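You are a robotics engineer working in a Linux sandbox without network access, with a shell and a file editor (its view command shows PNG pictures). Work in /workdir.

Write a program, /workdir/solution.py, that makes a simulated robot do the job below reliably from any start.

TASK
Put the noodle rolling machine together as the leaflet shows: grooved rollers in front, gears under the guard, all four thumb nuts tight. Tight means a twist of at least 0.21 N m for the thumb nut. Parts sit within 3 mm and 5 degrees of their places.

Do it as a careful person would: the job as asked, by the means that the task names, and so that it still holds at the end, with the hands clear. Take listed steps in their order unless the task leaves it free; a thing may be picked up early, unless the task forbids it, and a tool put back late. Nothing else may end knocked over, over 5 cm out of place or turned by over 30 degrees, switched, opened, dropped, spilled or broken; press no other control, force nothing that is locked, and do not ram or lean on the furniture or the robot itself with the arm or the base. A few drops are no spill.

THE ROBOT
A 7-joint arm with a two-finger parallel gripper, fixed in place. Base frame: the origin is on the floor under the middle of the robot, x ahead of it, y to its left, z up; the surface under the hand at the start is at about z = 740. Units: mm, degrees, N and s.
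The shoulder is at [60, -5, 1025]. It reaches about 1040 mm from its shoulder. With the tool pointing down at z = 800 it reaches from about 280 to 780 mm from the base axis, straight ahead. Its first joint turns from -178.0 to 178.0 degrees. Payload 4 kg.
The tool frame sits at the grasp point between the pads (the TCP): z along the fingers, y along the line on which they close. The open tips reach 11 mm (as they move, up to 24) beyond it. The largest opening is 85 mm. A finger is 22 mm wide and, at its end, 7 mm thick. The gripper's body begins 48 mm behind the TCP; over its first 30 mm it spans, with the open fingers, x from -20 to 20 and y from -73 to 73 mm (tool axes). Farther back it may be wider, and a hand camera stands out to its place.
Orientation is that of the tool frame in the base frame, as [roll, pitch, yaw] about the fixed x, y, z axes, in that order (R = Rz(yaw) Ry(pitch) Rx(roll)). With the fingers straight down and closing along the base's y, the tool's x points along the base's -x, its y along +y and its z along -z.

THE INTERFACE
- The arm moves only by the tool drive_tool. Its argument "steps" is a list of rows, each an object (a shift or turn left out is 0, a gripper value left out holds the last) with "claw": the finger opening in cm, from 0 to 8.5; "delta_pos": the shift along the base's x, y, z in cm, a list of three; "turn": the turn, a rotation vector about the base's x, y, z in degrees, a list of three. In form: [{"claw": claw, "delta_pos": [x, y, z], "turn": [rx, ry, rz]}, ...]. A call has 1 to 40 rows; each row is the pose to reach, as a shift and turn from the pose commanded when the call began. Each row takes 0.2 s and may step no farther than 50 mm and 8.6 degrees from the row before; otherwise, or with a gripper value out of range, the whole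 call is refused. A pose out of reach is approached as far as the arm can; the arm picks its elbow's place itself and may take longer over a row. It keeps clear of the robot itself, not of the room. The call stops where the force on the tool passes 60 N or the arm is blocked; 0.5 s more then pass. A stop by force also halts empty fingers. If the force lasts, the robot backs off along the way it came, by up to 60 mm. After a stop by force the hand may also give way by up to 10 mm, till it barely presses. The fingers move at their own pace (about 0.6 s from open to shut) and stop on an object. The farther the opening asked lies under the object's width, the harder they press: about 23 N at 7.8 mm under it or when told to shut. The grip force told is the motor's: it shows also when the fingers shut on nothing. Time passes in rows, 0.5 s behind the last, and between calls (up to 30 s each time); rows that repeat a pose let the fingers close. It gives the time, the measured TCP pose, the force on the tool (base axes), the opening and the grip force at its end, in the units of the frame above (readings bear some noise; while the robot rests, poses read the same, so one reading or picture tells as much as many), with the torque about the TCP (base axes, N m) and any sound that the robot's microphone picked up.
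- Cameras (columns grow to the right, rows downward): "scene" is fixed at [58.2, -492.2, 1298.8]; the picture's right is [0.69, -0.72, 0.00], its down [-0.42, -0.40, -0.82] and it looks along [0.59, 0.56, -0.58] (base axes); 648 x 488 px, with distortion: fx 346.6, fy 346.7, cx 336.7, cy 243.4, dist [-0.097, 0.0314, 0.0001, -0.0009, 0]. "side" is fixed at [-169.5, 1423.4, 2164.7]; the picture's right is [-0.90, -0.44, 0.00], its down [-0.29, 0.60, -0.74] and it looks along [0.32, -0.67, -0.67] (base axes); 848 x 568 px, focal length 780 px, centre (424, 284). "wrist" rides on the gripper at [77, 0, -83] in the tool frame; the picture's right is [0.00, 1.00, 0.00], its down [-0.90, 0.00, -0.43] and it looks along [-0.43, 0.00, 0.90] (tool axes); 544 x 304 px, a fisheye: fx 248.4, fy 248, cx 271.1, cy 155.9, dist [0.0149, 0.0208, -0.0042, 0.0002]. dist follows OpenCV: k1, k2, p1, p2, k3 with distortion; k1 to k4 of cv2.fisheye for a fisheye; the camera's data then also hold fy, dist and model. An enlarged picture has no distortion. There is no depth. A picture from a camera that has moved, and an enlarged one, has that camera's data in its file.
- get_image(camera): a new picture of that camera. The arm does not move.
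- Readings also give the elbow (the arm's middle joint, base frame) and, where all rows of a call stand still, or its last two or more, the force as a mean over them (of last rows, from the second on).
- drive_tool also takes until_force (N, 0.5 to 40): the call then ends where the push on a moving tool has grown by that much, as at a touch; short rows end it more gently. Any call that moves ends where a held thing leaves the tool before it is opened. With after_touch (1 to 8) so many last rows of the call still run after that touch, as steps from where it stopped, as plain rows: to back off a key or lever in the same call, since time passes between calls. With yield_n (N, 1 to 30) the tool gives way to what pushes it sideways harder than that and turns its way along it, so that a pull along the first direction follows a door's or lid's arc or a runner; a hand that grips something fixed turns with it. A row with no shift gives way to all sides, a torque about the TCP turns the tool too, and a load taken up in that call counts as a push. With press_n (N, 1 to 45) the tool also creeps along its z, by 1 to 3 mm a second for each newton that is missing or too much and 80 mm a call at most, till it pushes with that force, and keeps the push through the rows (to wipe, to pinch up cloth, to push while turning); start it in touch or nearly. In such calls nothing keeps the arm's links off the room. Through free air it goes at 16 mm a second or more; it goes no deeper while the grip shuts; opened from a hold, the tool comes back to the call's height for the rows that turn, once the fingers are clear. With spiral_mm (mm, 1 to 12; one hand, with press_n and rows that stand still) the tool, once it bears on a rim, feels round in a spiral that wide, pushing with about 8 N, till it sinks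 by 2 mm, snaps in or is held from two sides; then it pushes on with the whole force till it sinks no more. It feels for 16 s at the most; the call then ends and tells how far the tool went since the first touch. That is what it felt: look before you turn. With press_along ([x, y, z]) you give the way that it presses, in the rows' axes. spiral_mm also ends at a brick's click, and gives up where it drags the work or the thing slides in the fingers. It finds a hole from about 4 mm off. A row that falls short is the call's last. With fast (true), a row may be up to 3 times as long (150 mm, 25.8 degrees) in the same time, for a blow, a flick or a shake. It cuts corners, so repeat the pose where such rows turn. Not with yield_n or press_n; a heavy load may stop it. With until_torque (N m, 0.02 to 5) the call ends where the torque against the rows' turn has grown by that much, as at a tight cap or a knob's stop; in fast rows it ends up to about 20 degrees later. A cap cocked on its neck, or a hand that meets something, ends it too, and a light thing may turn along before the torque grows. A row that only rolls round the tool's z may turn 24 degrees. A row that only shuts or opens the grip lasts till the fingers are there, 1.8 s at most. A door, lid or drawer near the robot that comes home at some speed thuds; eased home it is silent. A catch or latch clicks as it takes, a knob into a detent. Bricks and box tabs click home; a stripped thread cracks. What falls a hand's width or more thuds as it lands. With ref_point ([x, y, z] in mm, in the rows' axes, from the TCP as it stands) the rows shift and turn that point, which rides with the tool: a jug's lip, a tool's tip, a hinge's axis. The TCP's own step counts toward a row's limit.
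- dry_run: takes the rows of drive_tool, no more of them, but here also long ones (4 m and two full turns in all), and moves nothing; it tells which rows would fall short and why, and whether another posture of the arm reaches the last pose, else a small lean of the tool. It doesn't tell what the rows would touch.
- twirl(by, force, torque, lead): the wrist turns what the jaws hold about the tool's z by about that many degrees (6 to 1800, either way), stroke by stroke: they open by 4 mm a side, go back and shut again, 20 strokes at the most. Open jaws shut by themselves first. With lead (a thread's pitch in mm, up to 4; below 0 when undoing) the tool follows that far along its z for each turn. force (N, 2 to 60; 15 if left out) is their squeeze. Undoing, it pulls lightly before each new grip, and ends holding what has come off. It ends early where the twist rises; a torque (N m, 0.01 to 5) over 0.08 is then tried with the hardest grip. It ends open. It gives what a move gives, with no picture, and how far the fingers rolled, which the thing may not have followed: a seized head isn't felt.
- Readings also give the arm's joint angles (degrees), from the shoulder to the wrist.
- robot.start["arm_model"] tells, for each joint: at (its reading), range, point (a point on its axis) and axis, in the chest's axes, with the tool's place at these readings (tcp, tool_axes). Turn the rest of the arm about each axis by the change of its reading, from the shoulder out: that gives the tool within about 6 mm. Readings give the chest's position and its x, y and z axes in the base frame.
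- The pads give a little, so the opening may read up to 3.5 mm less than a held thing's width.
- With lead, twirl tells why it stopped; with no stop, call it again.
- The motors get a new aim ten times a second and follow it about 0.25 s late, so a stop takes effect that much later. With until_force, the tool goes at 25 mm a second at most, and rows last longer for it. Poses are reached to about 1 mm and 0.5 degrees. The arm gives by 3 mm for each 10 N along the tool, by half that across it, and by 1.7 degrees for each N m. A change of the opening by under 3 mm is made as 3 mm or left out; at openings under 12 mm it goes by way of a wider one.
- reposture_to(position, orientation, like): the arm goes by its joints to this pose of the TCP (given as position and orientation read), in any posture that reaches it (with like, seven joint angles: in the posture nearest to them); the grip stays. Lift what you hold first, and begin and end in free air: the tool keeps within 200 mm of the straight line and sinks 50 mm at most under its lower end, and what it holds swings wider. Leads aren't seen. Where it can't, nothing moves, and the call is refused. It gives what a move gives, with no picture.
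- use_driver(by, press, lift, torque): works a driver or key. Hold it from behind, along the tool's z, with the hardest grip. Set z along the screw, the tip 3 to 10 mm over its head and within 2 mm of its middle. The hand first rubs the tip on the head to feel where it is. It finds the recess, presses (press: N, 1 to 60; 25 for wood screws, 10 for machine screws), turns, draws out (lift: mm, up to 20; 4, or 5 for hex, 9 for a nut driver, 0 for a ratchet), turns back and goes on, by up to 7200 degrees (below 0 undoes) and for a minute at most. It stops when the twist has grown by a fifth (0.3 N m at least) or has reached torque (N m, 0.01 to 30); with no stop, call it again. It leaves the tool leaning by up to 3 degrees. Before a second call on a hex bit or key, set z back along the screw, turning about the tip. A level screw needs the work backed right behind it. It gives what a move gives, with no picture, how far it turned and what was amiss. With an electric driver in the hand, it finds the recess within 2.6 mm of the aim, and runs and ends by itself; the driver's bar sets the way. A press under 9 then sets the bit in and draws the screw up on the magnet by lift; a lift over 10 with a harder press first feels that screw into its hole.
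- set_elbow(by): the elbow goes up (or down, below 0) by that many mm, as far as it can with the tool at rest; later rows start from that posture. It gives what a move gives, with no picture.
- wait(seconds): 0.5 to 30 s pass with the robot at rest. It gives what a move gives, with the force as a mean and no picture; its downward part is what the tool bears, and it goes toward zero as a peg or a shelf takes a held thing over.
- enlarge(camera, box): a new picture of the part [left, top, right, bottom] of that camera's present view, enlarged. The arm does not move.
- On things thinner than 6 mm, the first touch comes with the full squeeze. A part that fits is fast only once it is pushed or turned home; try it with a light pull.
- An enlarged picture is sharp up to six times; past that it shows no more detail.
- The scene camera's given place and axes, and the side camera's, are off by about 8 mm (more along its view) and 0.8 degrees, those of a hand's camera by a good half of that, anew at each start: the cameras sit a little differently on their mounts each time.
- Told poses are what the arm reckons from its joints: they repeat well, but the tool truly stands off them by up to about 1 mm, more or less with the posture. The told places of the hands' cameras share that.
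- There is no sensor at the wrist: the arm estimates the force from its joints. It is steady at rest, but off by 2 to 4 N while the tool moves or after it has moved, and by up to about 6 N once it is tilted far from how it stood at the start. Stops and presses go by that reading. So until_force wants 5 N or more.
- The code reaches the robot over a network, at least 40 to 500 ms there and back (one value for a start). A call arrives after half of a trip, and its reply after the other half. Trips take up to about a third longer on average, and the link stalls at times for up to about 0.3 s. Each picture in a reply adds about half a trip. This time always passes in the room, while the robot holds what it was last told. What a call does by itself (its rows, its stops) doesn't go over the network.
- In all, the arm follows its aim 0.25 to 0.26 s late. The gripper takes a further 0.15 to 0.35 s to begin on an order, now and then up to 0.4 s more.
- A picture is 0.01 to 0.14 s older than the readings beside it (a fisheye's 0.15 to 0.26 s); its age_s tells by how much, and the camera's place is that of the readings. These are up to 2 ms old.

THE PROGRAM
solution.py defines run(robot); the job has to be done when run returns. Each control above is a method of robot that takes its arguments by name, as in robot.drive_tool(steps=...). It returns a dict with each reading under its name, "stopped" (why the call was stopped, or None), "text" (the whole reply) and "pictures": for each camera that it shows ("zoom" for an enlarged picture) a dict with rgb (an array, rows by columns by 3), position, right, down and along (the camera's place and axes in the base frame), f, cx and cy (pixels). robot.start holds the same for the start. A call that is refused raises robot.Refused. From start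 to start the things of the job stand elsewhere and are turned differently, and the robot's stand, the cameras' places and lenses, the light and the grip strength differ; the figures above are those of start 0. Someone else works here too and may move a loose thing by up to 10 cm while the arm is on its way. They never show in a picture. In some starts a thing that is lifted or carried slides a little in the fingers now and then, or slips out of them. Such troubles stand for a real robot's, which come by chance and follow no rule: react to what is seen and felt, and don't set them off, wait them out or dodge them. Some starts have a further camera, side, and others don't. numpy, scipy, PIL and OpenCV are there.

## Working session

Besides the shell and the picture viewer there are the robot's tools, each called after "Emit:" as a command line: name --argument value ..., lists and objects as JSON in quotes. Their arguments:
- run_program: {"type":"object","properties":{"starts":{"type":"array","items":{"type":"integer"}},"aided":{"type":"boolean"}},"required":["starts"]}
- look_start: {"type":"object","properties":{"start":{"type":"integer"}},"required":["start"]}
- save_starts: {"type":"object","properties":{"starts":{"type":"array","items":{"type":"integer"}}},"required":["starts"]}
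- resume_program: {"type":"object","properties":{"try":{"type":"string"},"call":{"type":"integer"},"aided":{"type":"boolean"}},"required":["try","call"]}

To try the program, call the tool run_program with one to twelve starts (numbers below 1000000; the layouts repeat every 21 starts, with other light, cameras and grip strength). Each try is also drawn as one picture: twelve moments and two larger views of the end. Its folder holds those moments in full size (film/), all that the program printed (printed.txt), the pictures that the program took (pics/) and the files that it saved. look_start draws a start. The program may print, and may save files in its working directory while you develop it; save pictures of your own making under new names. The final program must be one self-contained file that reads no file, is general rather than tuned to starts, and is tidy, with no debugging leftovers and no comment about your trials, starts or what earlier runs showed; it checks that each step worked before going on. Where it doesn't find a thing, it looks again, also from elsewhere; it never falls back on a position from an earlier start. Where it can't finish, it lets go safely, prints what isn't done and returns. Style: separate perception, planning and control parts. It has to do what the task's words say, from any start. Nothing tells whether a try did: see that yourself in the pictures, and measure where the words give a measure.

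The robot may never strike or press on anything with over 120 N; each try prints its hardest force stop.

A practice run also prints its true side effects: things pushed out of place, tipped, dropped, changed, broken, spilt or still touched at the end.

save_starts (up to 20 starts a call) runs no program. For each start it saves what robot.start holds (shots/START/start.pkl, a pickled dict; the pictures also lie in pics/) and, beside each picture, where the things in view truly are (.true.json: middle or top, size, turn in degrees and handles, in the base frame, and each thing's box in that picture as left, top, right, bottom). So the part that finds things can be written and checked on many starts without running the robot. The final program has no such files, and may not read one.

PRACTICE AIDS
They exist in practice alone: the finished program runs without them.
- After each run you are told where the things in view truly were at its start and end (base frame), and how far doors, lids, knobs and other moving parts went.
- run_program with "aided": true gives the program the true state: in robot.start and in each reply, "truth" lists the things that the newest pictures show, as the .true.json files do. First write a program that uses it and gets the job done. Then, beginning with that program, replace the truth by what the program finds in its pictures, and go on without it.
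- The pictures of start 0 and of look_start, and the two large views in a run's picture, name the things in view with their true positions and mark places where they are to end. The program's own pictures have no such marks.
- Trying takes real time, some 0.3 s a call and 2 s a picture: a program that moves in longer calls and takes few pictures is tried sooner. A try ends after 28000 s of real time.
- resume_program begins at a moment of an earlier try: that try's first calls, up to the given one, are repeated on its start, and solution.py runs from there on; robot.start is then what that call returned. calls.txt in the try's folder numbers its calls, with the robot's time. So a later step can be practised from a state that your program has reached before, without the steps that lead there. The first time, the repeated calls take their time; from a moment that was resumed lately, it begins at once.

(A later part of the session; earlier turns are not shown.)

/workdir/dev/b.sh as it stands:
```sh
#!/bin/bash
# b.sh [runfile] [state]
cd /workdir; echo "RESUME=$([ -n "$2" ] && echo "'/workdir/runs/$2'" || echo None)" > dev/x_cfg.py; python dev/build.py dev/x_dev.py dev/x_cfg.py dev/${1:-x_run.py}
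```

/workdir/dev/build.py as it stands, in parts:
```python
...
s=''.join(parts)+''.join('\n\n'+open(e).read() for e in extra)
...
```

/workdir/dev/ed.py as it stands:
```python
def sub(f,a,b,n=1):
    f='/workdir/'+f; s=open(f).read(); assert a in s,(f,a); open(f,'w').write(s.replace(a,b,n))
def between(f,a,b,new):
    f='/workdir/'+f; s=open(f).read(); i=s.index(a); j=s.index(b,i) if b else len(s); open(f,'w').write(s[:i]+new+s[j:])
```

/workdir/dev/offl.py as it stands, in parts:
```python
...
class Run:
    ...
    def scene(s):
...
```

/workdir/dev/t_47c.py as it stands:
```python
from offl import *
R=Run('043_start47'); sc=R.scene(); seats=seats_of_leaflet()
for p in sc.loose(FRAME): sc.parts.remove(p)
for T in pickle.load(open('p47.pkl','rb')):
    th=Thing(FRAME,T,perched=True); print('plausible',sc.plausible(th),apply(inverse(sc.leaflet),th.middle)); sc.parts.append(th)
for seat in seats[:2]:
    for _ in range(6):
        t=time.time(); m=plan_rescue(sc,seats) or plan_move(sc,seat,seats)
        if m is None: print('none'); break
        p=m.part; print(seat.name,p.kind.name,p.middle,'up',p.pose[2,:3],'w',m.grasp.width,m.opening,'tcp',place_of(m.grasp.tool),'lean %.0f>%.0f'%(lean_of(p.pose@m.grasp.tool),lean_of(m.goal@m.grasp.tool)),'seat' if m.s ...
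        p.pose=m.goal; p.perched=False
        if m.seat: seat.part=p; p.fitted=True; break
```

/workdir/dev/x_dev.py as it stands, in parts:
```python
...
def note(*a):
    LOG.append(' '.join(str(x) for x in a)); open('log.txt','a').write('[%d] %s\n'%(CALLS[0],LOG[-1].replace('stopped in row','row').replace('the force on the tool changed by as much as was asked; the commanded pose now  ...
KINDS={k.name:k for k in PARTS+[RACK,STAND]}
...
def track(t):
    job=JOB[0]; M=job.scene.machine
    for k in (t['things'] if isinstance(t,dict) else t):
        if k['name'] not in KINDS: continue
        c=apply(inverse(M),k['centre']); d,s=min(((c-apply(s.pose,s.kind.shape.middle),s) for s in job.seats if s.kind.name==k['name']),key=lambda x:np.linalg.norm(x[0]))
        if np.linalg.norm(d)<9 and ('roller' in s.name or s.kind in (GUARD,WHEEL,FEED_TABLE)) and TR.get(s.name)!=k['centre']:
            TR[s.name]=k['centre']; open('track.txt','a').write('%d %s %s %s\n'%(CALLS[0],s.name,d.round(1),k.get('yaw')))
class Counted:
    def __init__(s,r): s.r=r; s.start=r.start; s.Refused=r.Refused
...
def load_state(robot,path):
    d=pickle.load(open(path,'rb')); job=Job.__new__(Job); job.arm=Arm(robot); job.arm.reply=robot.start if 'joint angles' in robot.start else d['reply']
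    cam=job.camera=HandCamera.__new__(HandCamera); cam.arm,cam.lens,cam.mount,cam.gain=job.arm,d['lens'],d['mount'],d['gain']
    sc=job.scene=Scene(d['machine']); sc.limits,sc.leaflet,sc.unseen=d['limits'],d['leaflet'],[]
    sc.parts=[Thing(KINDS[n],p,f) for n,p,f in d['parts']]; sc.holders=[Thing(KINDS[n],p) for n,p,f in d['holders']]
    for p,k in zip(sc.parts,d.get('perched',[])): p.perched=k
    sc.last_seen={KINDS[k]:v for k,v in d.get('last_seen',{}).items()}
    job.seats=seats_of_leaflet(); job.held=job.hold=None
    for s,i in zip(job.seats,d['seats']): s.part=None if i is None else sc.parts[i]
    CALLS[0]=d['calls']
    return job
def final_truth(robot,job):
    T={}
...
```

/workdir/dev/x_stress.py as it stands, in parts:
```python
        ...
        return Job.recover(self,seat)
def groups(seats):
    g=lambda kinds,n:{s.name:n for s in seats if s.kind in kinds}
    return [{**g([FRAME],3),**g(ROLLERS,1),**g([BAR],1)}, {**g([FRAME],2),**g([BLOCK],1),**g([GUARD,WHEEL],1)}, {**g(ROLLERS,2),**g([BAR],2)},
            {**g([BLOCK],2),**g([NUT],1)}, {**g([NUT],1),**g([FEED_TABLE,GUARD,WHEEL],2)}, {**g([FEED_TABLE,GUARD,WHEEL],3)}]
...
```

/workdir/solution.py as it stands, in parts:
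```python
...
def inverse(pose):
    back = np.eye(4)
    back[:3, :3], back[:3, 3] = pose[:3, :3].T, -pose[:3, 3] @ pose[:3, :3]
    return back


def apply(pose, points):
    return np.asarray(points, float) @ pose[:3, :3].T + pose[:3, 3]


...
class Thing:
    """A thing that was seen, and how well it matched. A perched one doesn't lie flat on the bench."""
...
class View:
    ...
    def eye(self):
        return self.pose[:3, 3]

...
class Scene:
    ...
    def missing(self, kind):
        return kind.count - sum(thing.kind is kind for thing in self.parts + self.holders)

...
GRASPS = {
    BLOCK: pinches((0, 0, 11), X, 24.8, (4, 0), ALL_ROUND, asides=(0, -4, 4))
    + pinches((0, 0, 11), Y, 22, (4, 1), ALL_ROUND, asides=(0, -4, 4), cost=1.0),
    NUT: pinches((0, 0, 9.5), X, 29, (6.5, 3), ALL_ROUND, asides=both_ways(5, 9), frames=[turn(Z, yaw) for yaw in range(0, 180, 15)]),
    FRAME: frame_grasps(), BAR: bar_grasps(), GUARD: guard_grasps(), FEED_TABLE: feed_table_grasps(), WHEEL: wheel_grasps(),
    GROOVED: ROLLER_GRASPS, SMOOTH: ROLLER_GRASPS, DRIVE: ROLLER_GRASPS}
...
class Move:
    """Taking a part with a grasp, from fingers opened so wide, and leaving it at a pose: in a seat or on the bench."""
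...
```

```bash
cd /workdir/dev; sed -i 's/^def groups(seats):/GROUP={346:0,376:1,414:2,291:3,358:4,420:5,419:5,242:0,243:0,465:1}\ndef groups(seats):/' x_stress.py; sed -i '/save_state(self) if False/d' x_stress.py; python - <<'EOF'
from ed import *
sub('dev/x_dev.py',"    CALLS[0]=d['calls']\n","    CALLS[0]=d['calls']\n    if os.path.exists(path[:-3]+'unrev'): sc.unreviewed=pickle.load(open(path[:-3]+'unrev','rb'))\n")
sub('dev/x_dev.py',"    for k in (t['things'] if isinstance(t,dict) else t):\n        if k['name'] not in KINDS: continue\n        c=apply(inverse(M),k['centre']); d,s=min(((c-apply(s.pose,s.kind.shape.middle),s) for s in job.seats if s.kind.name==k['name']),key=lambda x:np.linalg.norm(x[0]))\n        if np","    for k in (t['things'] if isinstance(t,dict) else t):\n        if k['name'] not in KINDS: continue\n        if job.scene.missing(KINDS[k['name']]) and not any(np.linalg.norm(p.middle-k['centre'])<8 for p in job.scene.parts) and (k['name'],tuple(k['centre'])) not in TR:\n            TR[k['name'],tuple(k['centre'])]=1; note('  TRUE',k['name'],k['centre'],k.get('yaw'),'m',apply(inverse(M),k['centre']).round())\n        c=apply(inverse(M),k['centre']); d,s=min(((c-apply(s.pose,s.kind.shape.middle),s) for s in job.seats if s.kind.name==k['name']),key=lambda x:np.linalg.norm(x[0]))\n        if np")
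EOF
grep -n "def track" -A9 x_dev.py | cut -c1-200; sed -i "s/job.scene.leaflet is not None: track/job.scene.leaflet is not None and False or out.get('truth') and JOB and JOB[0].scene and JOB[0].scene.parts: track/" x_dev.py; ./b.sh x_stress.py; OMP_NUM_THREADS=1 timeout 500 python t_47c.py | cut -c1-200; cd ..; python -c "
import solution as s, numpy as np
print([ (k.name, sorted({s.Move(s.Thing(k,np.eye(4)),g,0,None).margin for g in s.GRASPS[k][::7]})) for k in s.PARTS])"
```

```text
15:def track(t):
16-    job=JOB[0]; M=job.scene.machine
17-    for k in (t['things'] if isinstance(t,dict) else t):
18-        if k['name'] not in KINDS: continue
19-        if job.scene.missing(KINDS[k['name']]) and not any(np.linalg.norm(p.middle-k['centre'])<8 for p in job.scene.parts) and (k['name'],tuple(k['centre'])) not in TR:
20-            TR[k['name'],tuple(k['centre'])]=1; note('  TRUE',k['name'],k['centre'],k.get('yaw'),'m',apply(inverse(M),k['centre']).round())
21-        c=apply(inverse(M),k['centre']); d,s=min(((c-apply(s.pose,s.kind.shape.middle),s) for s in job.seats if s.kind.name==k['name']),key=lambda x:np.linalg.norm(x[0]))
22-        if np.linalg.norm(d)<9 and ('roller' in s.name or s.kind in (GUARD,WHEEL,FEED_TABLE)) and TR.get(s.name)!=k['centre']:
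23-            TR[s.name]=k['centre']; open('track.txt','a').write('%d %s %s %s\n'%(CALLS[0],s.name,d.round(1),k.get('yaw')))
24-class Counted:
2624 lines
plausible True [-80.74  76.93  48.88]
plausible True [-26.52  44.39  27.22]
left frame side frame [ 704.   -282.01  823.93] up [ 0.04 -0.52 -0.86] w 30 44.0 tcp [ 0.   -6.77 -8.23] lean 2>30 [ 0.  0. -1.] way [0. 0. 1.] t 1
left frame side frame [837.16 201.3  787.07] up [ 0.  0. -1.] w 46.4 50.199999999999996 tcp [-25.35   0.    35.56] lean 60>26 [-1.    0.   -0.06] way [0. 0. 1.] t 1
left frame side frame [ 264.29 -583.51  752.45] up [-1.    0.   -0.06] w 46.4 50.199999999999996 tcp [-25.35   0.    54.44] lean 34>60 [0. 0. 1.] way [0. 0. 1.] t 1
left frame side frame [ 412.81 -435.04  787.07] up [0. 0. 1.] w 18 32.0 tcp [ 0.    0.   83.21] lean 0>0 seat way [0. 0. 1.] t 1
right frame side frame [ 706.68 -331.31  778.87] up [-0.83  0.    0.56] w 46.4 50.199999999999996 tcp [-25.08   0.    49.31] lean 19>75 [0. 0. 1.] way [0. 0. 1.] t 1
right frame side frame [ 264.29 -583.51  787.07] up [0. 0. 1.] w 18 32.0 tcp [ 0.    0.   83.21] lean 0>0 seat way [0. 0. 1.] t 0
[('gear guard', [3.8, 14]), ('hand wheel', [3.8, 6, 14]), ('clamp bar', [14]), ('side frame', [3.8, 14]), ('grooved roller', [14]), ('drive roller', [14]), ('smooth roller', [14]), ('feed table', [3.8, 14]), ('bearing block', [14]), ('thumb nut', [14])]
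```

```bash
cd /workdir; ls; ls runs | tail -12; head -c 600 solution.py; wc -l solution.py src/*; cat dev/x_stress.py
```

```text
dev
pics
runs
shots
solution.py
src
src_024
src_026
src_027
src_032
src_037
src_042
start0
041_start37
041_start38
042_start30
043_start44
043_start45
043_start47
043_start48
043_start50
043_start51
043_start58
044_start19
045_start30
"""Assembles the noodle rolling machine as its leaflet shows.

The file has five parts: geometry, the shapes of the things, perception, planning and control.
Lengths are in mm, angles in degrees, poses are 4 x 4 matrices in the robot's base frame.
"""
import contextlib
import dataclasses
import functools
import itertools
import math
from dataclasses import dataclass

import cv2
import numpy as np
from scipy.optimize import least_squares
from scipy.spatial.transform import Rotation

# ======================================================================================
# Geometry
# ===========  2624 solution.py
   263 src/a_geometry.py
   237 src/b_shapes.py
   288 src/c_vision.py
   327 src/d_finding.py
   180 src/e_reach.py
   479 src/f_grasps.py
   161 src/g_arm.py
   578 src/h_job.py
  5137 total
class Stress(Job):
    """Dev only: lets go of parts on the way, to practise the recovery."""
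    plan={}; rng=None; last=None
    def cross(self,goal):
        h=self.held
        if h and h is not self.last and h.seat and self.plan.get(h.seat.name,0)>0:
            self.last=h; self.plan[h.seat.name]-=1; arm=self.arm
            path=plan_path(arm.tool,arm.roll,goal,self.cloud(),self.surroundings(),self.scene.drop_risk,0)
            if path:
                rows=paced(path,30.0); k=int(len(rows)*self.rng.uniform(0.3,1.05)); k=min(k,len(rows)); a=max(0,k-2)
                if a: self.must(arm.drive(rows[:a]),'stopped')
                arm.drive(rows[a:k]+[rows[k-1]],arm.opening+10); arm.set_opening(0)
                note('DROP',h.part.kind.name,'frac %.2f'%(k/len(rows)),'at',apply(inverse(self.scene.machine)@arm.tool@self.hold,h.part.kind.shape.middle))
                self.check_grip()
        return Job.cross(self,goal)
    def recover(self,seat):
        if self.scene.unreviewed: save_state(self); pickle.dump(self.scene.unreviewed,open('s/%d.unrev'%CALLS[0],'wb'))
        return Job.recover(self,seat)
GROUP={346:0,376:1,414:2,291:3,358:4,420:5,419:5,242:0,243:0,465:1}
def groups(seats):
    g=lambda kinds,n:{s.name:n for s in seats if s.kind in kinds}
    return [{**g([FRAME],3),**g(ROLLERS,1),**g([BAR],1)}, {**g([FRAME],2),**g([BLOCK],1),**g([GUARD,WHEEL],1)}, {**g(ROLLERS,2),**g([BAR],2)},
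            {**g([BLOCK],2),**g([NUT],1)}, {**g([NUT],1),**g([FEED_TABLE,GUARD,WHEEL],2)}, {**g([FEED_TABLE,GUARD,WHEEL],3)}]
def run(robot):
    robot=Counted(robot); job=None
    try:
        job=Stress(robot); JOB.append(job)
        seed=int(abs(np.sum(robot.start['pictures']['scene']['rgb'].astype(np.int64))))%100000; job.rng=np.random.default_rng(seed)
        key=round(robot.start['position'][0]); job.plan=groups(job.seats)[GROUP.get(key,seed%6)]; note('PLAN',key,job.plan)
        job.measure_base(); job.survey()
        for seat in job.seats:
            if not any(job.plan.values()): break
            save_state(job); job.fill(seat)
        note('ALL DONE')
    except Exception as e:
        note(traceback.format_exc()[-600:]); print('END',seat.name if job and job.scene and job.scene.parts else '',repr(e)[:150])
    job.finish()
    final_truth(robot,job)
```

Emit:
run_program --starts '[2,3,4,5,8,10,11,12]' --aided true

```text
start 2: the program ran to its end; ended at 129 s after 58 calls; force stops 0; side effects: none; picture: runs/046_start2/film.png
truly, at the start (base frame, mm): side frame middle [677.0, -87.0, 787.0], turned -91.0 degrees; clamp bar middle [450.0, -25.0, 746.0], turned -2.0 degrees; side frame middle [668.0, -142.0, 787.0], turned -92.0 degrees; clamp bar middle [529.0, -106.0, 746.0], turned -155.0 degrees; grooved roller middle [429.0, 464.0, 764.0], turned -87.0 degrees; grooved roller middle [491.0, 467.0, 764.0], turned -87.0 degrees; smooth roller middle [553.0, 470.0, 764.0], turned -87.0 degrees; drive roller middle [614.0, 488.0, 764.0], turned -87.0 degrees; bearing block middle [441.0, -165.0, 751.0], turned -87.0 degrees; bearing block middle [472.0, 134.0, 751.0], turned -20.0 degrees; bearing block middle [772.0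, -229.0, 751.0], turned -52.0 degrees; bearing block middle [738.0, 70.0, 751.0], turned -87.0 degrees; gear guard middle [615.0, -295.0, 786.0], turned 109.0 degrees; feed table middle [867.0, 519.0, 771.0], turned 6.0 degrees; hand wheel middle [767.0, 453.0, 754.0], turned -86.0 degrees; thumb nut middle [445.0, -225.0, 747.0], turned -120.0 degrees
truly, at the end (base frame, mm): side frame middle [606.0, 138.0, 779.0], turned 24.0 degrees; clamp bar middle [450.0, -25.0, 746.0], turned -2.0 degrees; side frame middle [668.0, -142.0, 787.0], turned -92.0 degrees; clamp bar middle [529.0, -106.0, 746.0], turned -155.0 degrees; grooved roller middle [429.0, 464.0, 764.0], turned -87.0 degrees; grooved roller middle [491.0, 467.0, 764.0], turned -87.0 degrees; smooth roller middle [553.0, 470.0, 764.0], turned -87.0 degrees; drive roller middle [614.0, 488.0, 764.0], turned -87.0 degrees; bearing block middle [441.0, -165.0, 751.0], turned -87.0 degrees; bearing block middle [472.0, 134.0, 751.0], turned -20.0 degrees; bearing block middle [772.0, -229.0, 751.0], turned -52.0 degrees; bearing block middle [738.0, 70.0, 751.0], turned -87.0 degrees; gear guard middle [615.0, -295.0, 786.0], turned 109.0 degrees; feed table middle [867.0, 519.0, 771.0], turned 6.0 degrees; hand wheel middle [767.0, 453.0, 754.0], turned -86.0 degrees; thumb nut middle [445.0, -225.0, 747.0], turned -120.0 degrees
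calib 8 8 [ 3.6   1.14  7.67  0.71 -0.35 -0.64  2.01  1.9   2.33 -0.41 -0.09  0.25] rms 2.28
calib 8 8 [-0.   -0.   -0.02 -0.    0.   -0.   -0.01 -0.    0.02 -0.    0.    0.  ] rms 2.31
END left frame AttributeError("'NoneType' object has no attribute 'part'")

start 3: the program ran to its end; ended at 138 s after 60 calls; force stops 0; side effects: none; picture: runs/046_start3/film.png
truly, at the start (base frame, mm): side frame middle [515.0, -100.0, 787.0], turned 55.0 degrees; clamp bar middle [347.0, -250.0, 746.0], turned -175.0 degrees; side frame middle [700.0, -151.0, 787.0], turned -78.0 degrees; clamp bar middle [401.0, 98.0, 746.0], turned 20.0 degrees; grooved roller middle [405.0, 435.0, 764.0], turned -96.0 degrees; grooved roller middle [466.0, 429.0, 764.0], turned -96.0 degrees; smooth roller middle [528.0, 423.0, 764.0], turned -96.0 degrees; drive roller middle [591.0, 432.0, 764.0], turned -96.0 degrees; bearing block middle [512.0, -280.0, 751.0], turned 130.0 degrees; bearing block middle [779.0, -236.0, 751.0], turned 67.0 degrees; bearing block middle [380.0, -34.0, 751.0], turned 122.0 degrees; bearing block middle [562.0, -389.0, 751.0], turned 155.0 degrees; gear guard middle [610.0, -221.0, 786.0], turned -90.0 degrees; feed table middle [806.0, 492.0, 771.0], turned 13.0 degrees; hand wheel middle [395.0, 291.0, 782.0], turned 4.0 degrees; thumb nut middle [398.0, -232.0, 747.0], turned -100.0 degrees
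truly, at the end (base frame, mm): side frame middle [580.0, 169.0, 783.0], turned 142.0 degrees; clamp bar middle [347.0, -250.0, 746.0], turned -175.0 degrees; side frame middle [700.0, -151.0, 787.0], turned -78.0 degrees; clamp bar middle [401.0, 98.0, 746.0], turned 20.0 degrees; grooved roller middle [405.0, 435.0, 764.0], turned -96.0 degrees; grooved roller middle [466.0, 429.0, 764.0], turned -96.0 degrees; smooth roller middle [528.0, 423.0, 764.0], turned -96.0 degrees; drive roller middle [591.0, 432.0, 764.0], turned -96.0 degrees; bearing block middle [512.0, -280.0, 751.0], turned 130.0 degrees; bearing block middle [779.0, -236.0, 751.0], turned 67.0 degrees; bearing block middle [380.0, -34.0, 751.0], turned 122.0 degrees; bearing block middle [562.0, -389.0, 751.0], turned 155.0 degrees; gear guard middle [610.0, -221.0, 786.0], turned -90.0 degrees; feed table middle [806.0, 492.0, 771.0], turned 13.0 degrees; hand wheel middle [395.0, 291.0, 782.0], turned 4.0 degrees; thumb nut middle [398.0, -232.0, 747.0], turned -100.0 degrees
calib 8 8 [-8.15  1.19 -1.28  0.1  -0.22  0.57 -3.16  0.14 10.67 -0.55  0.3   0.07] rms 1.08
calib 8 8 [-0.   -0.    0.01 -0.01 -0.    0.01 -0.01 -0.01  0.01 -0.    0.   -0.01] rms 1.07
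END left frame AttributeError("'NoneType' object has no attribute 'part'")

start 4: the program ran to its end; ended at 127 s after 58 calls; force stops 0; side effects: nm frame1 on the floor; picture: runs/046_start4/film.png
truly, at the start (base frame, mm): side frame middle [541.0, 345.0, 787.0], turned -36.0 degrees; clamp bar middle [391.0, 246.0, 746.0], turned -137.0 degrees; side frame middle [621.0, 341.0, 787.0], turned -45.0 degrees; clamp bar middle [452.0, 261.0, 746.0], turned 49.0 degrees; grooved roller middle [25.0, 598.0, 764.0], turned -44.0 degrees; grooved roller middle [67.0, 643.0, 764.0], turned -44.0 degrees; smooth roller middle [110.0, 688.0, 764.0], turned -44.0 degrees; drive roller middle [142.0, 743.0, 764.0], turned -44.0 degrees; bearing block middle [644.0, 214.0, 751.0], turned 54.0 degrees; bearing block middle [627.0, 271.0, 751.0], turned -5.0 degrees; bearing block middle [462.0, 570.0, 751.0], turned 117.0 degrees; bearing block middle [351.0, 222.0, 751.0], turned -11.0 degrees; gear guard middle [718.0, 292.0, 786.0], turned -170.0 degrees; feed table middle [233.0, 866.0, 771.0], turned -160.0 degrees; hand wheel middle [420.0, 611.0, 782.0], turned -126.0 degrees; thumb nut middle [484.0, 166.0, 747.0], turned -50.0 degrees
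truly, at the end (base frame, mm): 
calib 8 8 [-0.39  8.21  8.17  0.32 -0.59 -0.79 -0.06  3.6   2.44 -0.27  0.09  0.12] rms 1.27
calib 8 8 [ 0.04  0.11 -0.03  0.05  0.   -0.08  0.15 -0.22  0.06 -0.04 -0.02  0.09] rms 1.03
END left frame AttributeError("'NoneType' object has no attribute 'part'")

start 5: the program ran to its end; ended at 184 s after 71 calls; force stops 0; side effects: none; picture: runs/046_start5/film.png
truly, at the start (base frame, mm): side frame middle [679.0, -291.0, 787.0], turned -57.0 degrees; clamp bar middle [414.0, -169.0, 746.0], turned 157.0 degrees; side frame middle [459.0, -413.0, 787.0], turned -142.0 degrees; clamp bar middle [290.0, -309.0, 746.0], turned -16.0 degrees; grooved roller middle [646.0, 111.0, 764.0], turned -136.0 degrees; grooved roller middle [688.0, 66.0, 764.0], turned -136.0 degrees; smooth roller middle [731.0, 21.0, 764.0], turned -136.0 degrees; drive roller middle [785.0, -13.0, 764.0], turned -136.0 degrees; bearing block middle [394.0, -651.0, 751.0], turned -95.0 degrees; bearing block middle [486.0, -89.0, 751.0], turned 42.0 degrees; bearing block middle [437.0, -304.0, 751.0], turned -127.0 degrees; bearing block middle [367.0, -341.0, 751.0], turned 23.0 degrees; gear guard middle [437.0, -556.0, 786.0], turned -122.0 degrees; feed table middle [965.0, -164.0, 771.0], turned -40.0 degrees; hand wheel middle [809.0, -127.0, 786.0], turned -127.0 degrees; thumb nut middle [192.0, -382.0, 747.0], turned -155.0 degrees
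truly, at the end (base frame, mm): side frame middle [679.0, -291.0, 787.0], turned -57.0 degrees; clamp bar middle [414.0, -169.0, 746.0], turned 157.0 degrees; side frame middle [628.0, -195.0, 781.0], turned 45.0 degrees; clamp bar middle [290.0, -309.0, 746.0], turned -16.0 degrees; grooved roller middle [646.0, 111.0, 764.0], turned -136.0 degrees; grooved roller middle [688.0, 66.0, 764.0], turned -136.0 degrees; smooth roller middle [731.0, 21.0, 764.0], turned -136.0 degrees; drive roller middle [785.0, -13.0, 764.0], turned -136.0 degrees; bearing block middle [394.0, -651.0, 751.0], turned -95.0 degrees; bearing block middle [486.0, -89.0, 751.0], turned 42.0 degrees; bearing block middle [437.0, -304.0, 751.0], turned -127.0 degrees; bearing block middle [367.0, -341.0, 751.0], turned 23.0 degrees; gear guard middle [437.0, -556.0, 786.0], turned -122.0 degrees; feed table middle [965.0, -164.0, 771.0], turned -40.0 degrees; hand wheel middle [809.0, -127.0, 786.0], turned -127.0 degrees; thumb nut middle [192.0, -382.0, 747.0], turned -155.0 degrees
calib 8 8 [ 4.32 -4.92 -6.97 -0.5  -1.1   0.89 -0.56  4.76  9.64  0.01 -0.06 -0.52] rms 1.41
calib 8 8 [ 0.01  0.02  0.02  0.02 -0.01 -0.02 -0.02 -0.12  0.13 -0.01  0.    0.02] rms 1.41
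Trying again: the side frame slipped out of the fingers.
END left frame AttributeError("'NoneType' object has no attribute 'part'")

start 8: the program ran to its end; ended at 271 s after 108 calls; force stops 0; side effects: none; picture: runs/046_start8/film.png
truly, at the start (base frame, mm): side frame middle [545.0, 346.0, 787.0], turned 55.0 degrees; clamp bar middle [286.0, 357.0, 746.0], turned 81.0 degrees; side frame middle [741.0, 202.0, 787.0], turned -85.0 degrees; clamp bar middle [398.0, 273.0, 746.0], turned 139.0 degrees; grooved roller middle [36.0, 596.0, 764.0], turned -46.0 degrees; grooved roller middle [80.0, 640.0, 764.0], turned -46.0 degrees; smooth roller middle [125.0, 683.0, 764.0], turned -46.0 degrees; drive roller middle [158.0, 737.0, 764.0], turned -46.0 degrees; bearing block middle [499.0, 195.0, 751.0], turned 105.0 degrees; bearing block middle [568.0, 423.0, 751.0], turned 40.0 degrees; bearing block middle [655.0, 391.0, 751.0], turned -118.0 degrees; bearing block middle [674.0, 20.0, 751.0], turned 6.0 degrees; gear guard middle [769.0, 382.0, 786.0], turned 113.0 degrees; feed table middle [235.0, 844.0, 771.0], turned 26.0 degrees; hand wheel middle [277.0, 630.0, 782.0], turned 47.0 degrees; thumb nut middle [508.0, 133.0, 747.0], turned -49.0 degrees
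truly, at the end (base frame, mm): side frame middle [298.0, 551.0, 801.0], turned 135.0 degrees; clamp bar middle [286.0, 357.0, 746.0], turned 81.0 degrees; side frame middle [410.0, 440.0, 801.0], turned -45.0 degrees; clamp bar middle [398.0, 273.0, 746.0], turned 139.0 degrees; grooved roller middle [36.0, 596.0, 764.0], turned -46.0 degrees; grooved roller middle [176.0, 589.0, 775.0], turned -40.0 degrees; smooth roller middle [123.0, 686.0, 764.0], turned -45.0 degrees; drive roller middle [158.0, 737.0, 764.0], turned -46.0 degrees; bearing block middle [499.0, 195.0, 751.0], turned 105.0 degrees; bearing block middle [568.0, 423.0, 751.0], turned 40.0 degrees; bearing block middle [655.0, 391.0, 751.0], turned -118.0 degrees; bearing block middle [674.0, 20.0, 751.0], turned 6.0 degrees; gear guard middle [769.0, 382.0, 786.0], turned 113.0 degrees; feed table middle [235.0, 844.0, 771.0], turned 26.0 degrees; hand wheel middle [277.0, 630.0, 782.0], turned 47.0 degrees; thumb nut middle [508.0, 133.0, 747.0], turned -49.0 degrees
calib 8 8 [-4.1   0.39  1.65  0.24  0.73 -0.97  3.17 -1.44 -5.35 -0.32 -0.31  0.41] rms 1.15
calib 8 8 [-0.01  0.02 -0.05  0.01  0.01 -0.03  0.04 -0.13  0.09 -0.02 -0.01  0.03] rms 0.88
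END lower front roller AttributeError("'NoneType' object has no attribute 'part'")

start 10: the program ran to its end; ended at 424 s after 183 calls; force stops 0; side effects: none; picture: runs/046_start10/film.png
truly, at the start (base frame, mm): side frame middle [489.0, 375.0, 787.0], turned -43.0 degrees; clamp bar middle [213.0, 359.0, 746.0], turned 71.0 degrees; side frame middle [593.0, 296.0, 787.0], turned -53.0 degrees; clamp bar middle [430.0, 211.0, 746.0], turned 152.0 degrees; grooved roller middle [41.0, 533.0, 764.0], turned -40.0 degrees; grooved roller middle [81.0, 581.0, 764.0], turned -40.0 degrees; smooth roller middle [120.0, 628.0, 764.0], turned -40.0 degrees; drive roller middle [148.0, 686.0, 764.0], turned -40.0 degrees; bearing block middle [696.0, 186.0, 751.0], turned 11.0 degrees; bearing block middle [320.0, 189.0, 751.0], turned 40.0 degrees; bearing block middle [490.0, 168.0, 751.0], turned 60.0 degrees; bearing block middle [640.0, 79.0, 751.0], turned -173.0 degrees; gear guard middle [640.0, 244.0, 786.0], turned -51.0 degrees; feed table middle [253.0, 884.0, 771.0], turned 114.0 degrees; hand wheel middle [261.0, 652.0, 782.0], turned 57.0 degrees; thumb nut middle [585.0, 133.0, 747.0], turned -59.0 degrees
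truly, at the end (base frame, mm): side frame middle [263.0, 516.0, 801.0], turned -45.0 degrees; clamp bar middle [213.0, 359.0, 746.0], turned 71.0 degrees; side frame middle [375.0, 404.0, 801.0], turned -45.0 degrees; clamp bar middle [435.0, 207.0, 746.0], turned 145.0 degrees; grooved roller middle [300.0, 436.0, 820.0], turned -45.0 degrees; grooved roller middle [300.0, 436.0, 788.0], turned -45.0 degrees; smooth roller middle [342.0, 478.0, 788.0], turned -45.0 degrees; drive roller middle [331.0, 489.0, 820.0], turned -45.0 degrees; bearing block middle [696.0, 186.0, 751.0], turned 11.0 degrees; bearing block middle [320.0, 189.0, 751.0], turned 40.0 degrees; bearing block middle [490.0, 168.0, 751.0], turned 60.0 degrees; bearing block middle [546.0, 272.0, 751.0], turned 77.0 degrees; gear guard middle [640.0, 244.0, 786.0], turned -51.0 degrees; feed table middle [253.0, 884.0, 771.0], turned 114.0 degrees; hand wheel middle [261.0, 652.0, 782.0], turned 57.0 degrees; thumb nut middle [585.0, 133.0, 747.0], turned -59.0 degrees
calib 8 8 [ 2.89  9.36  2.38  0.38 -0.39 -0.95  3.01  1.98 -2.68 -0.19  0.46  0.13] rms 1.1
calib 8 8 [ 0.03  0.06  0.09  0.03 -0.01 -0.06  0.12 -0.07 -0.02 -0.02 -0.02  0.07] rms 1.11
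END front left block AttributeError("'NoneType' object has no attribute 'part'")

start 11: the program ran to its end; ended at 602 s after 306 calls; force stops 0; side effects: none; picture: runs/046_start11/film.png
truly, at the start (base frame, mm): side frame middle [619.0, -112.0, 787.0], turned -88.0 degrees; clamp bar middle [386.0, -15.0, 746.0], turned -138.0 degrees; side frame middle [655.0, -169.0, 787.0], turned -94.0 degrees; clamp bar middle [460.0, -164.0, 746.0], turned -83.0 degrees; grooved roller middle [394.0, 481.0, 764.0], turned -106.0 degrees; grooved roller middle [454.0, 463.0, 764.0], turned -106.0 degrees; smooth roller middle [514.0, 446.0, 764.0], turned -106.0 degrees; drive roller middle [577.0, 444.0, 764.0], turned -106.0 degrees; bearing block middle [385.0, 102.0, 751.0], turned 79.0 degrees; bearing block middle [509.0, -319.0, 751.0], turned 40.0 degrees; bearing block middle [702.0, -4.0, 751.0], turned 138.0 degrees; bearing block middle [605.0, -43.0, 751.0], turned -33.0 degrees; gear guard middle [629.0, -246.0, 786.0], turned -88.0 degrees; feed table middle [764.0, 540.0, 771.0], turned 153.0 degrees; hand wheel middle [710.0, 147.0, 782.0], turned -71.0 degrees; thumb nut middle [394.0, -223.0, 747.0], turned 145.0 degrees
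truly, at the end (base frame, mm): side frame middle [550.0, 71.0, 801.0], turned -90.0 degrees; clamp bar middle [550.0, 71.0, 854.0], turned -90.0 degrees; side frame middle [550.0, 230.0, 801.0], turned -90.0 degrees; clamp bar middle [550.0, 230.0, 854.0], turned -90.0 degrees; grooved roller middle [520.0, 146.0, 820.0], turned -90.0 degrees; grooved roller middle [520.0, 147.0, 788.0], turned -90.0 degrees; smooth roller middle [580.0, 147.0, 788.0], turned -90.0 degrees; drive roller middle [580.0, 163.0, 820.0], turned -90.0 degrees; bearing block middle [579.0, 71.0, 836.0], turned 90.0 degrees; bearing block middle [519.0, 70.0, 836.0], turned 90.0 degrees; bearing block middle [520.0, 230.0, 836.0], turned 90.0 degrees; bearing block middle [580.0, 229.0, 836.0], turned -91.0 degrees; gear guard middle [629.0, -246.0, 786.0], turned -88.0 degrees; feed table middle [764.0, 540.0, 771.0], turned 153.0 degrees; hand wheel middle [710.0, 147.0, 782.0], turned -71.0 degrees; thumb nut middle [394.0, -223.0, 747.0], turned 145.0 degrees
calib 8 8 [ 1.16  8.37 -3.12 -0.28 -0.1  -0.25  0.4  -5.31  4.36  0.1  -0.25 -0.2 ] rms 1.2
calib 8 8 [-0.01 -0.   -0.01 -0.01 -0.    0.01 -0.03 -0.    0.02 -0.    0.   -0.01] rms 1.18
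Trying again: the grasp on the bearing block failed.
END front left nut AttributeError("'NoneType' object has no attribute 'part'")

start 12: the program ran to its end; ended at 1438 s after 566 calls; force stops 0; side effects: none; picture: runs/046_start12/film.png
truly, at the start (base frame, mm): side frame middle [537.0, -59.0, 787.0], turned -90.0 degrees; clamp bar middle [331.0, -108.0, 746.0], turned 11.0 degrees; side frame middle [681.0, -138.0, 787.0], turned -92.0 degrees; clamp bar middle [384.0, -105.0, 746.0], turned 0.0 degrees; grooved roller middle [342.0, 420.0, 764.0], turned -96.0 degrees; grooved roller middle [403.0, 413.0, 764.0], turned -96.0 degrees; smooth roller middle [465.0, 406.0, 764.0], turned -96.0 degrees; drive roller middle [528.0, 414.0, 764.0], turned -96.0 degrees; bearing block middle [497.0, -13.0, 751.0], turned -10.0 degrees; bearing block middle [415.0, 4.0, 751.0], turned -91.0 degrees; bearing block middle [566.0, -9.0, 751.0], turned -70.0 degrees; bearing block middle [464.0, -284.0, 751.0], turned 55.0 degrees; gear guard middle [565.0, -279.0, 786.0], turned 170.0 degrees; feed table middle [771.0, 547.0, 771.0], turned 152.0 degrees; hand wheel middle [666.0, 430.0, 786.0], turned -101.0 degrees; thumb nut middle [347.0, -229.0, 747.0], turned -96.0 degrees
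truly, at the end (base frame, mm): side frame middle [500.0, 228.0, 801.0], turned -90.0 degrees; clamp bar middle [500.0, 71.0, 854.0], turned 90.0 degrees; side frame middle [501.0, 71.0, 801.0], turned -90.0 degrees; clamp bar middle [501.0, 230.0, 854.0], turned -90.0 degrees; grooved roller middle [470.0, 146.0, 788.0], turned -90.0 degrees; grooved roller middle [471.0, 146.0, 819.0], turned -90.0 degrees; smooth roller middle [531.0, 147.0, 788.0], turned -90.0 degrees; drive roller middle [530.0, 162.0, 819.0], turned -90.0 degrees; bearing block middle [530.0, 228.0, 836.0], turned 90.0 degrees; bearing block middle [470.0, 71.0, 836.0], turned -90.0 degrees; bearing block middle [530.0, 72.0, 836.0], turned -90.0 degrees; bearing block middle [470.0, 228.0, 836.0], turned 90.0 degrees; gear guard middle [565.0, -279.0, 786.0], turned 170.0 degrees; feed table middle [492.0, -90.0, 771.0], turned 32.0 degrees; hand wheel middle [666.0, 430.0, 786.0], turned -101.0 degrees; thumb nut middle [566.0, 71.0, 868.0], turned 1.0 degrees
calib 8 8 [10.09  0.64  3.72 -0.08 -0.17  0.47  2.81  0.38  2.86 -0.11  0.62 -0.27] rms 0.83
calib 8 8 [-0.    0.   -0.    0.   -0.    0.    0.01 -0.   -0.   -0.   -0.   -0.  ] rms 0.83
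END feed table AttributeError("'NoneType' object has no attribute 'part'")
```

```bash
cd /workdir; tail -12 runs/046_start2/log.txt; grep -n "def check_grip" -A22 src/h_job.py; grep -n "def cross" -A30 src/h_job.py
```

```text
    ~~~~~~~~~~~~^^^^^^^^^^^
  File "solution.py", line 2344, in install
    tool = self.enter(move)
  File "solution.py", line 2253, in enter
    self.must(self.measure_hold(), f"the {seat.name} isn't seen well in the fingers")
              ~~~~~~~~~~~~~~~~~^^
  File "solution.py", line 2136, in measure_hold
    shape, tool = self.held.part.kind.shape, self.arm.tool
                  ^^^^^^^^^^^^^^
AttributeError: 'NoneType' object has no attribute 'part'

[58] TRUTH n=16 bias [-42.4  30.3 -61.2] [('right frame', [606.0, 138.0, 779.0]), ('right bar', [450.0, -25.0, 746.0]), ('right frame', [668.0, -142.0, 787.0]), ('right bar', [529.0, -106.0, 746.0]), ('lower front roller', [429.0, 464.0, 764.0]), ('lower front roller', [491.0, 467.0, 764.0]), ('lower rear roller', [553.0, 470.0, 764.0]), ('drive roller', [614.0, 488.0, 764.0]), ('front right block', [441.0, -165.0, 751.0]), ('front right block', [472.0, 134.0, 751.0]), ('rear right block', [772.0, -229.0, 751.0]), ('rear right block', [738.0, 70.0, 751.0]), ('gear guard', [615.0, -295.0, 786.0]), ('feed table', [867.0, 519.0, 771.0]), ('hand wheel', [767.0, 453.0, 754.0]), ('front right nut', [445.0, -225.0, 747.0])]
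32:    def check_grip(self):
33-        if self.held and (self.arm.opening < max(self.held.grasp.width - 6, 0.3) or self.arm.lost_hold):
34-            self.lose_part("slipped out of the fingers")
35-
36-    def lose_part(self, how):
37-        part, self.held = self.held.part, None
38-        self.scene.forget(part, apply(self.arm.tool @ self.hold, part.kind.shape.middle))
39-        raise Setback(f"the {part.kind.name} {how}")
40-
41-    def must(self, arrived, what):
42-        self.check_grip()
43-        if not arrived:
44-            raise Setback(what)
45-
46-    def cross(self, goal):
47-        risk = self.scene.drop_risk if self.held else lambda points: 3 * rise(points[:, 2], BENCH_HEIGHT + 150, BENCH_HEIGHT + 110)
48-        paths = (plan_path(self.arm.tool, self.arm.roll, goal, self.cloud(), self.surroundings(), risk, lean) for lean in (0, 12))
49-        path = next(filter(None, paths), None)
50-        if path is None:
51-            raise Setback("no free path")
52-        self.must(self.arm.follow(path, 30.0 if self.held else 44.0), "stopped on the way")
53-
54-    def go_home(self):
46:    def cross(self, goal):
47-        risk = self.scene.drop_risk if self.held else lambda points: 3 * rise(points[:, 2], BENCH_HEIGHT + 150, BENCH_HEIGHT + 110)
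48-        paths = (plan_path(self.arm.tool, self.arm.roll, goal, self.cloud(), self.surroundings(), risk, lean) for lean in (0, 12))
49-        path = next(filter(None, paths), None)
50-        if path is None:
51-            raise Setback("no free path")
52-        self.must(self.arm.follow(path, 30.0 if self.held else 44.0), "stopped on the way")
53-
54-    def go_home(self):
55-        self.cross(home_pose(self.arm.tool))
56-        if self.arm.drift > 15 and not self.arm.reposture():
57-            self.cross(home_pose(self.arm.tool, lean=65))  # the wrist can turn over only where it is nearly straight
58-            self.arm.reposture()
59-            self.cross(home_pose(self.arm.tool))
60-
61-    def travel(self, goal):
62-        """Goes to a pose in free air, and raises the elbow, which drifts aside on the way."""
63-        try:
64-            self.cross(goal)
65-        except Setback:
66-            if self.arm.reply["stopped"] or self.arm.lost_hold:
67-                raise
68-            self.go_home()
69-            self.cross(goal)
70-        if self.arm.drift > 15:
71-            self.arm.raise_elbow()
72-        if self.arm.drift > 60:
73-            self.go_home()
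74-            self.cross(goal)
75-
76-    def withdraw(self, direction, least=0.0):
```

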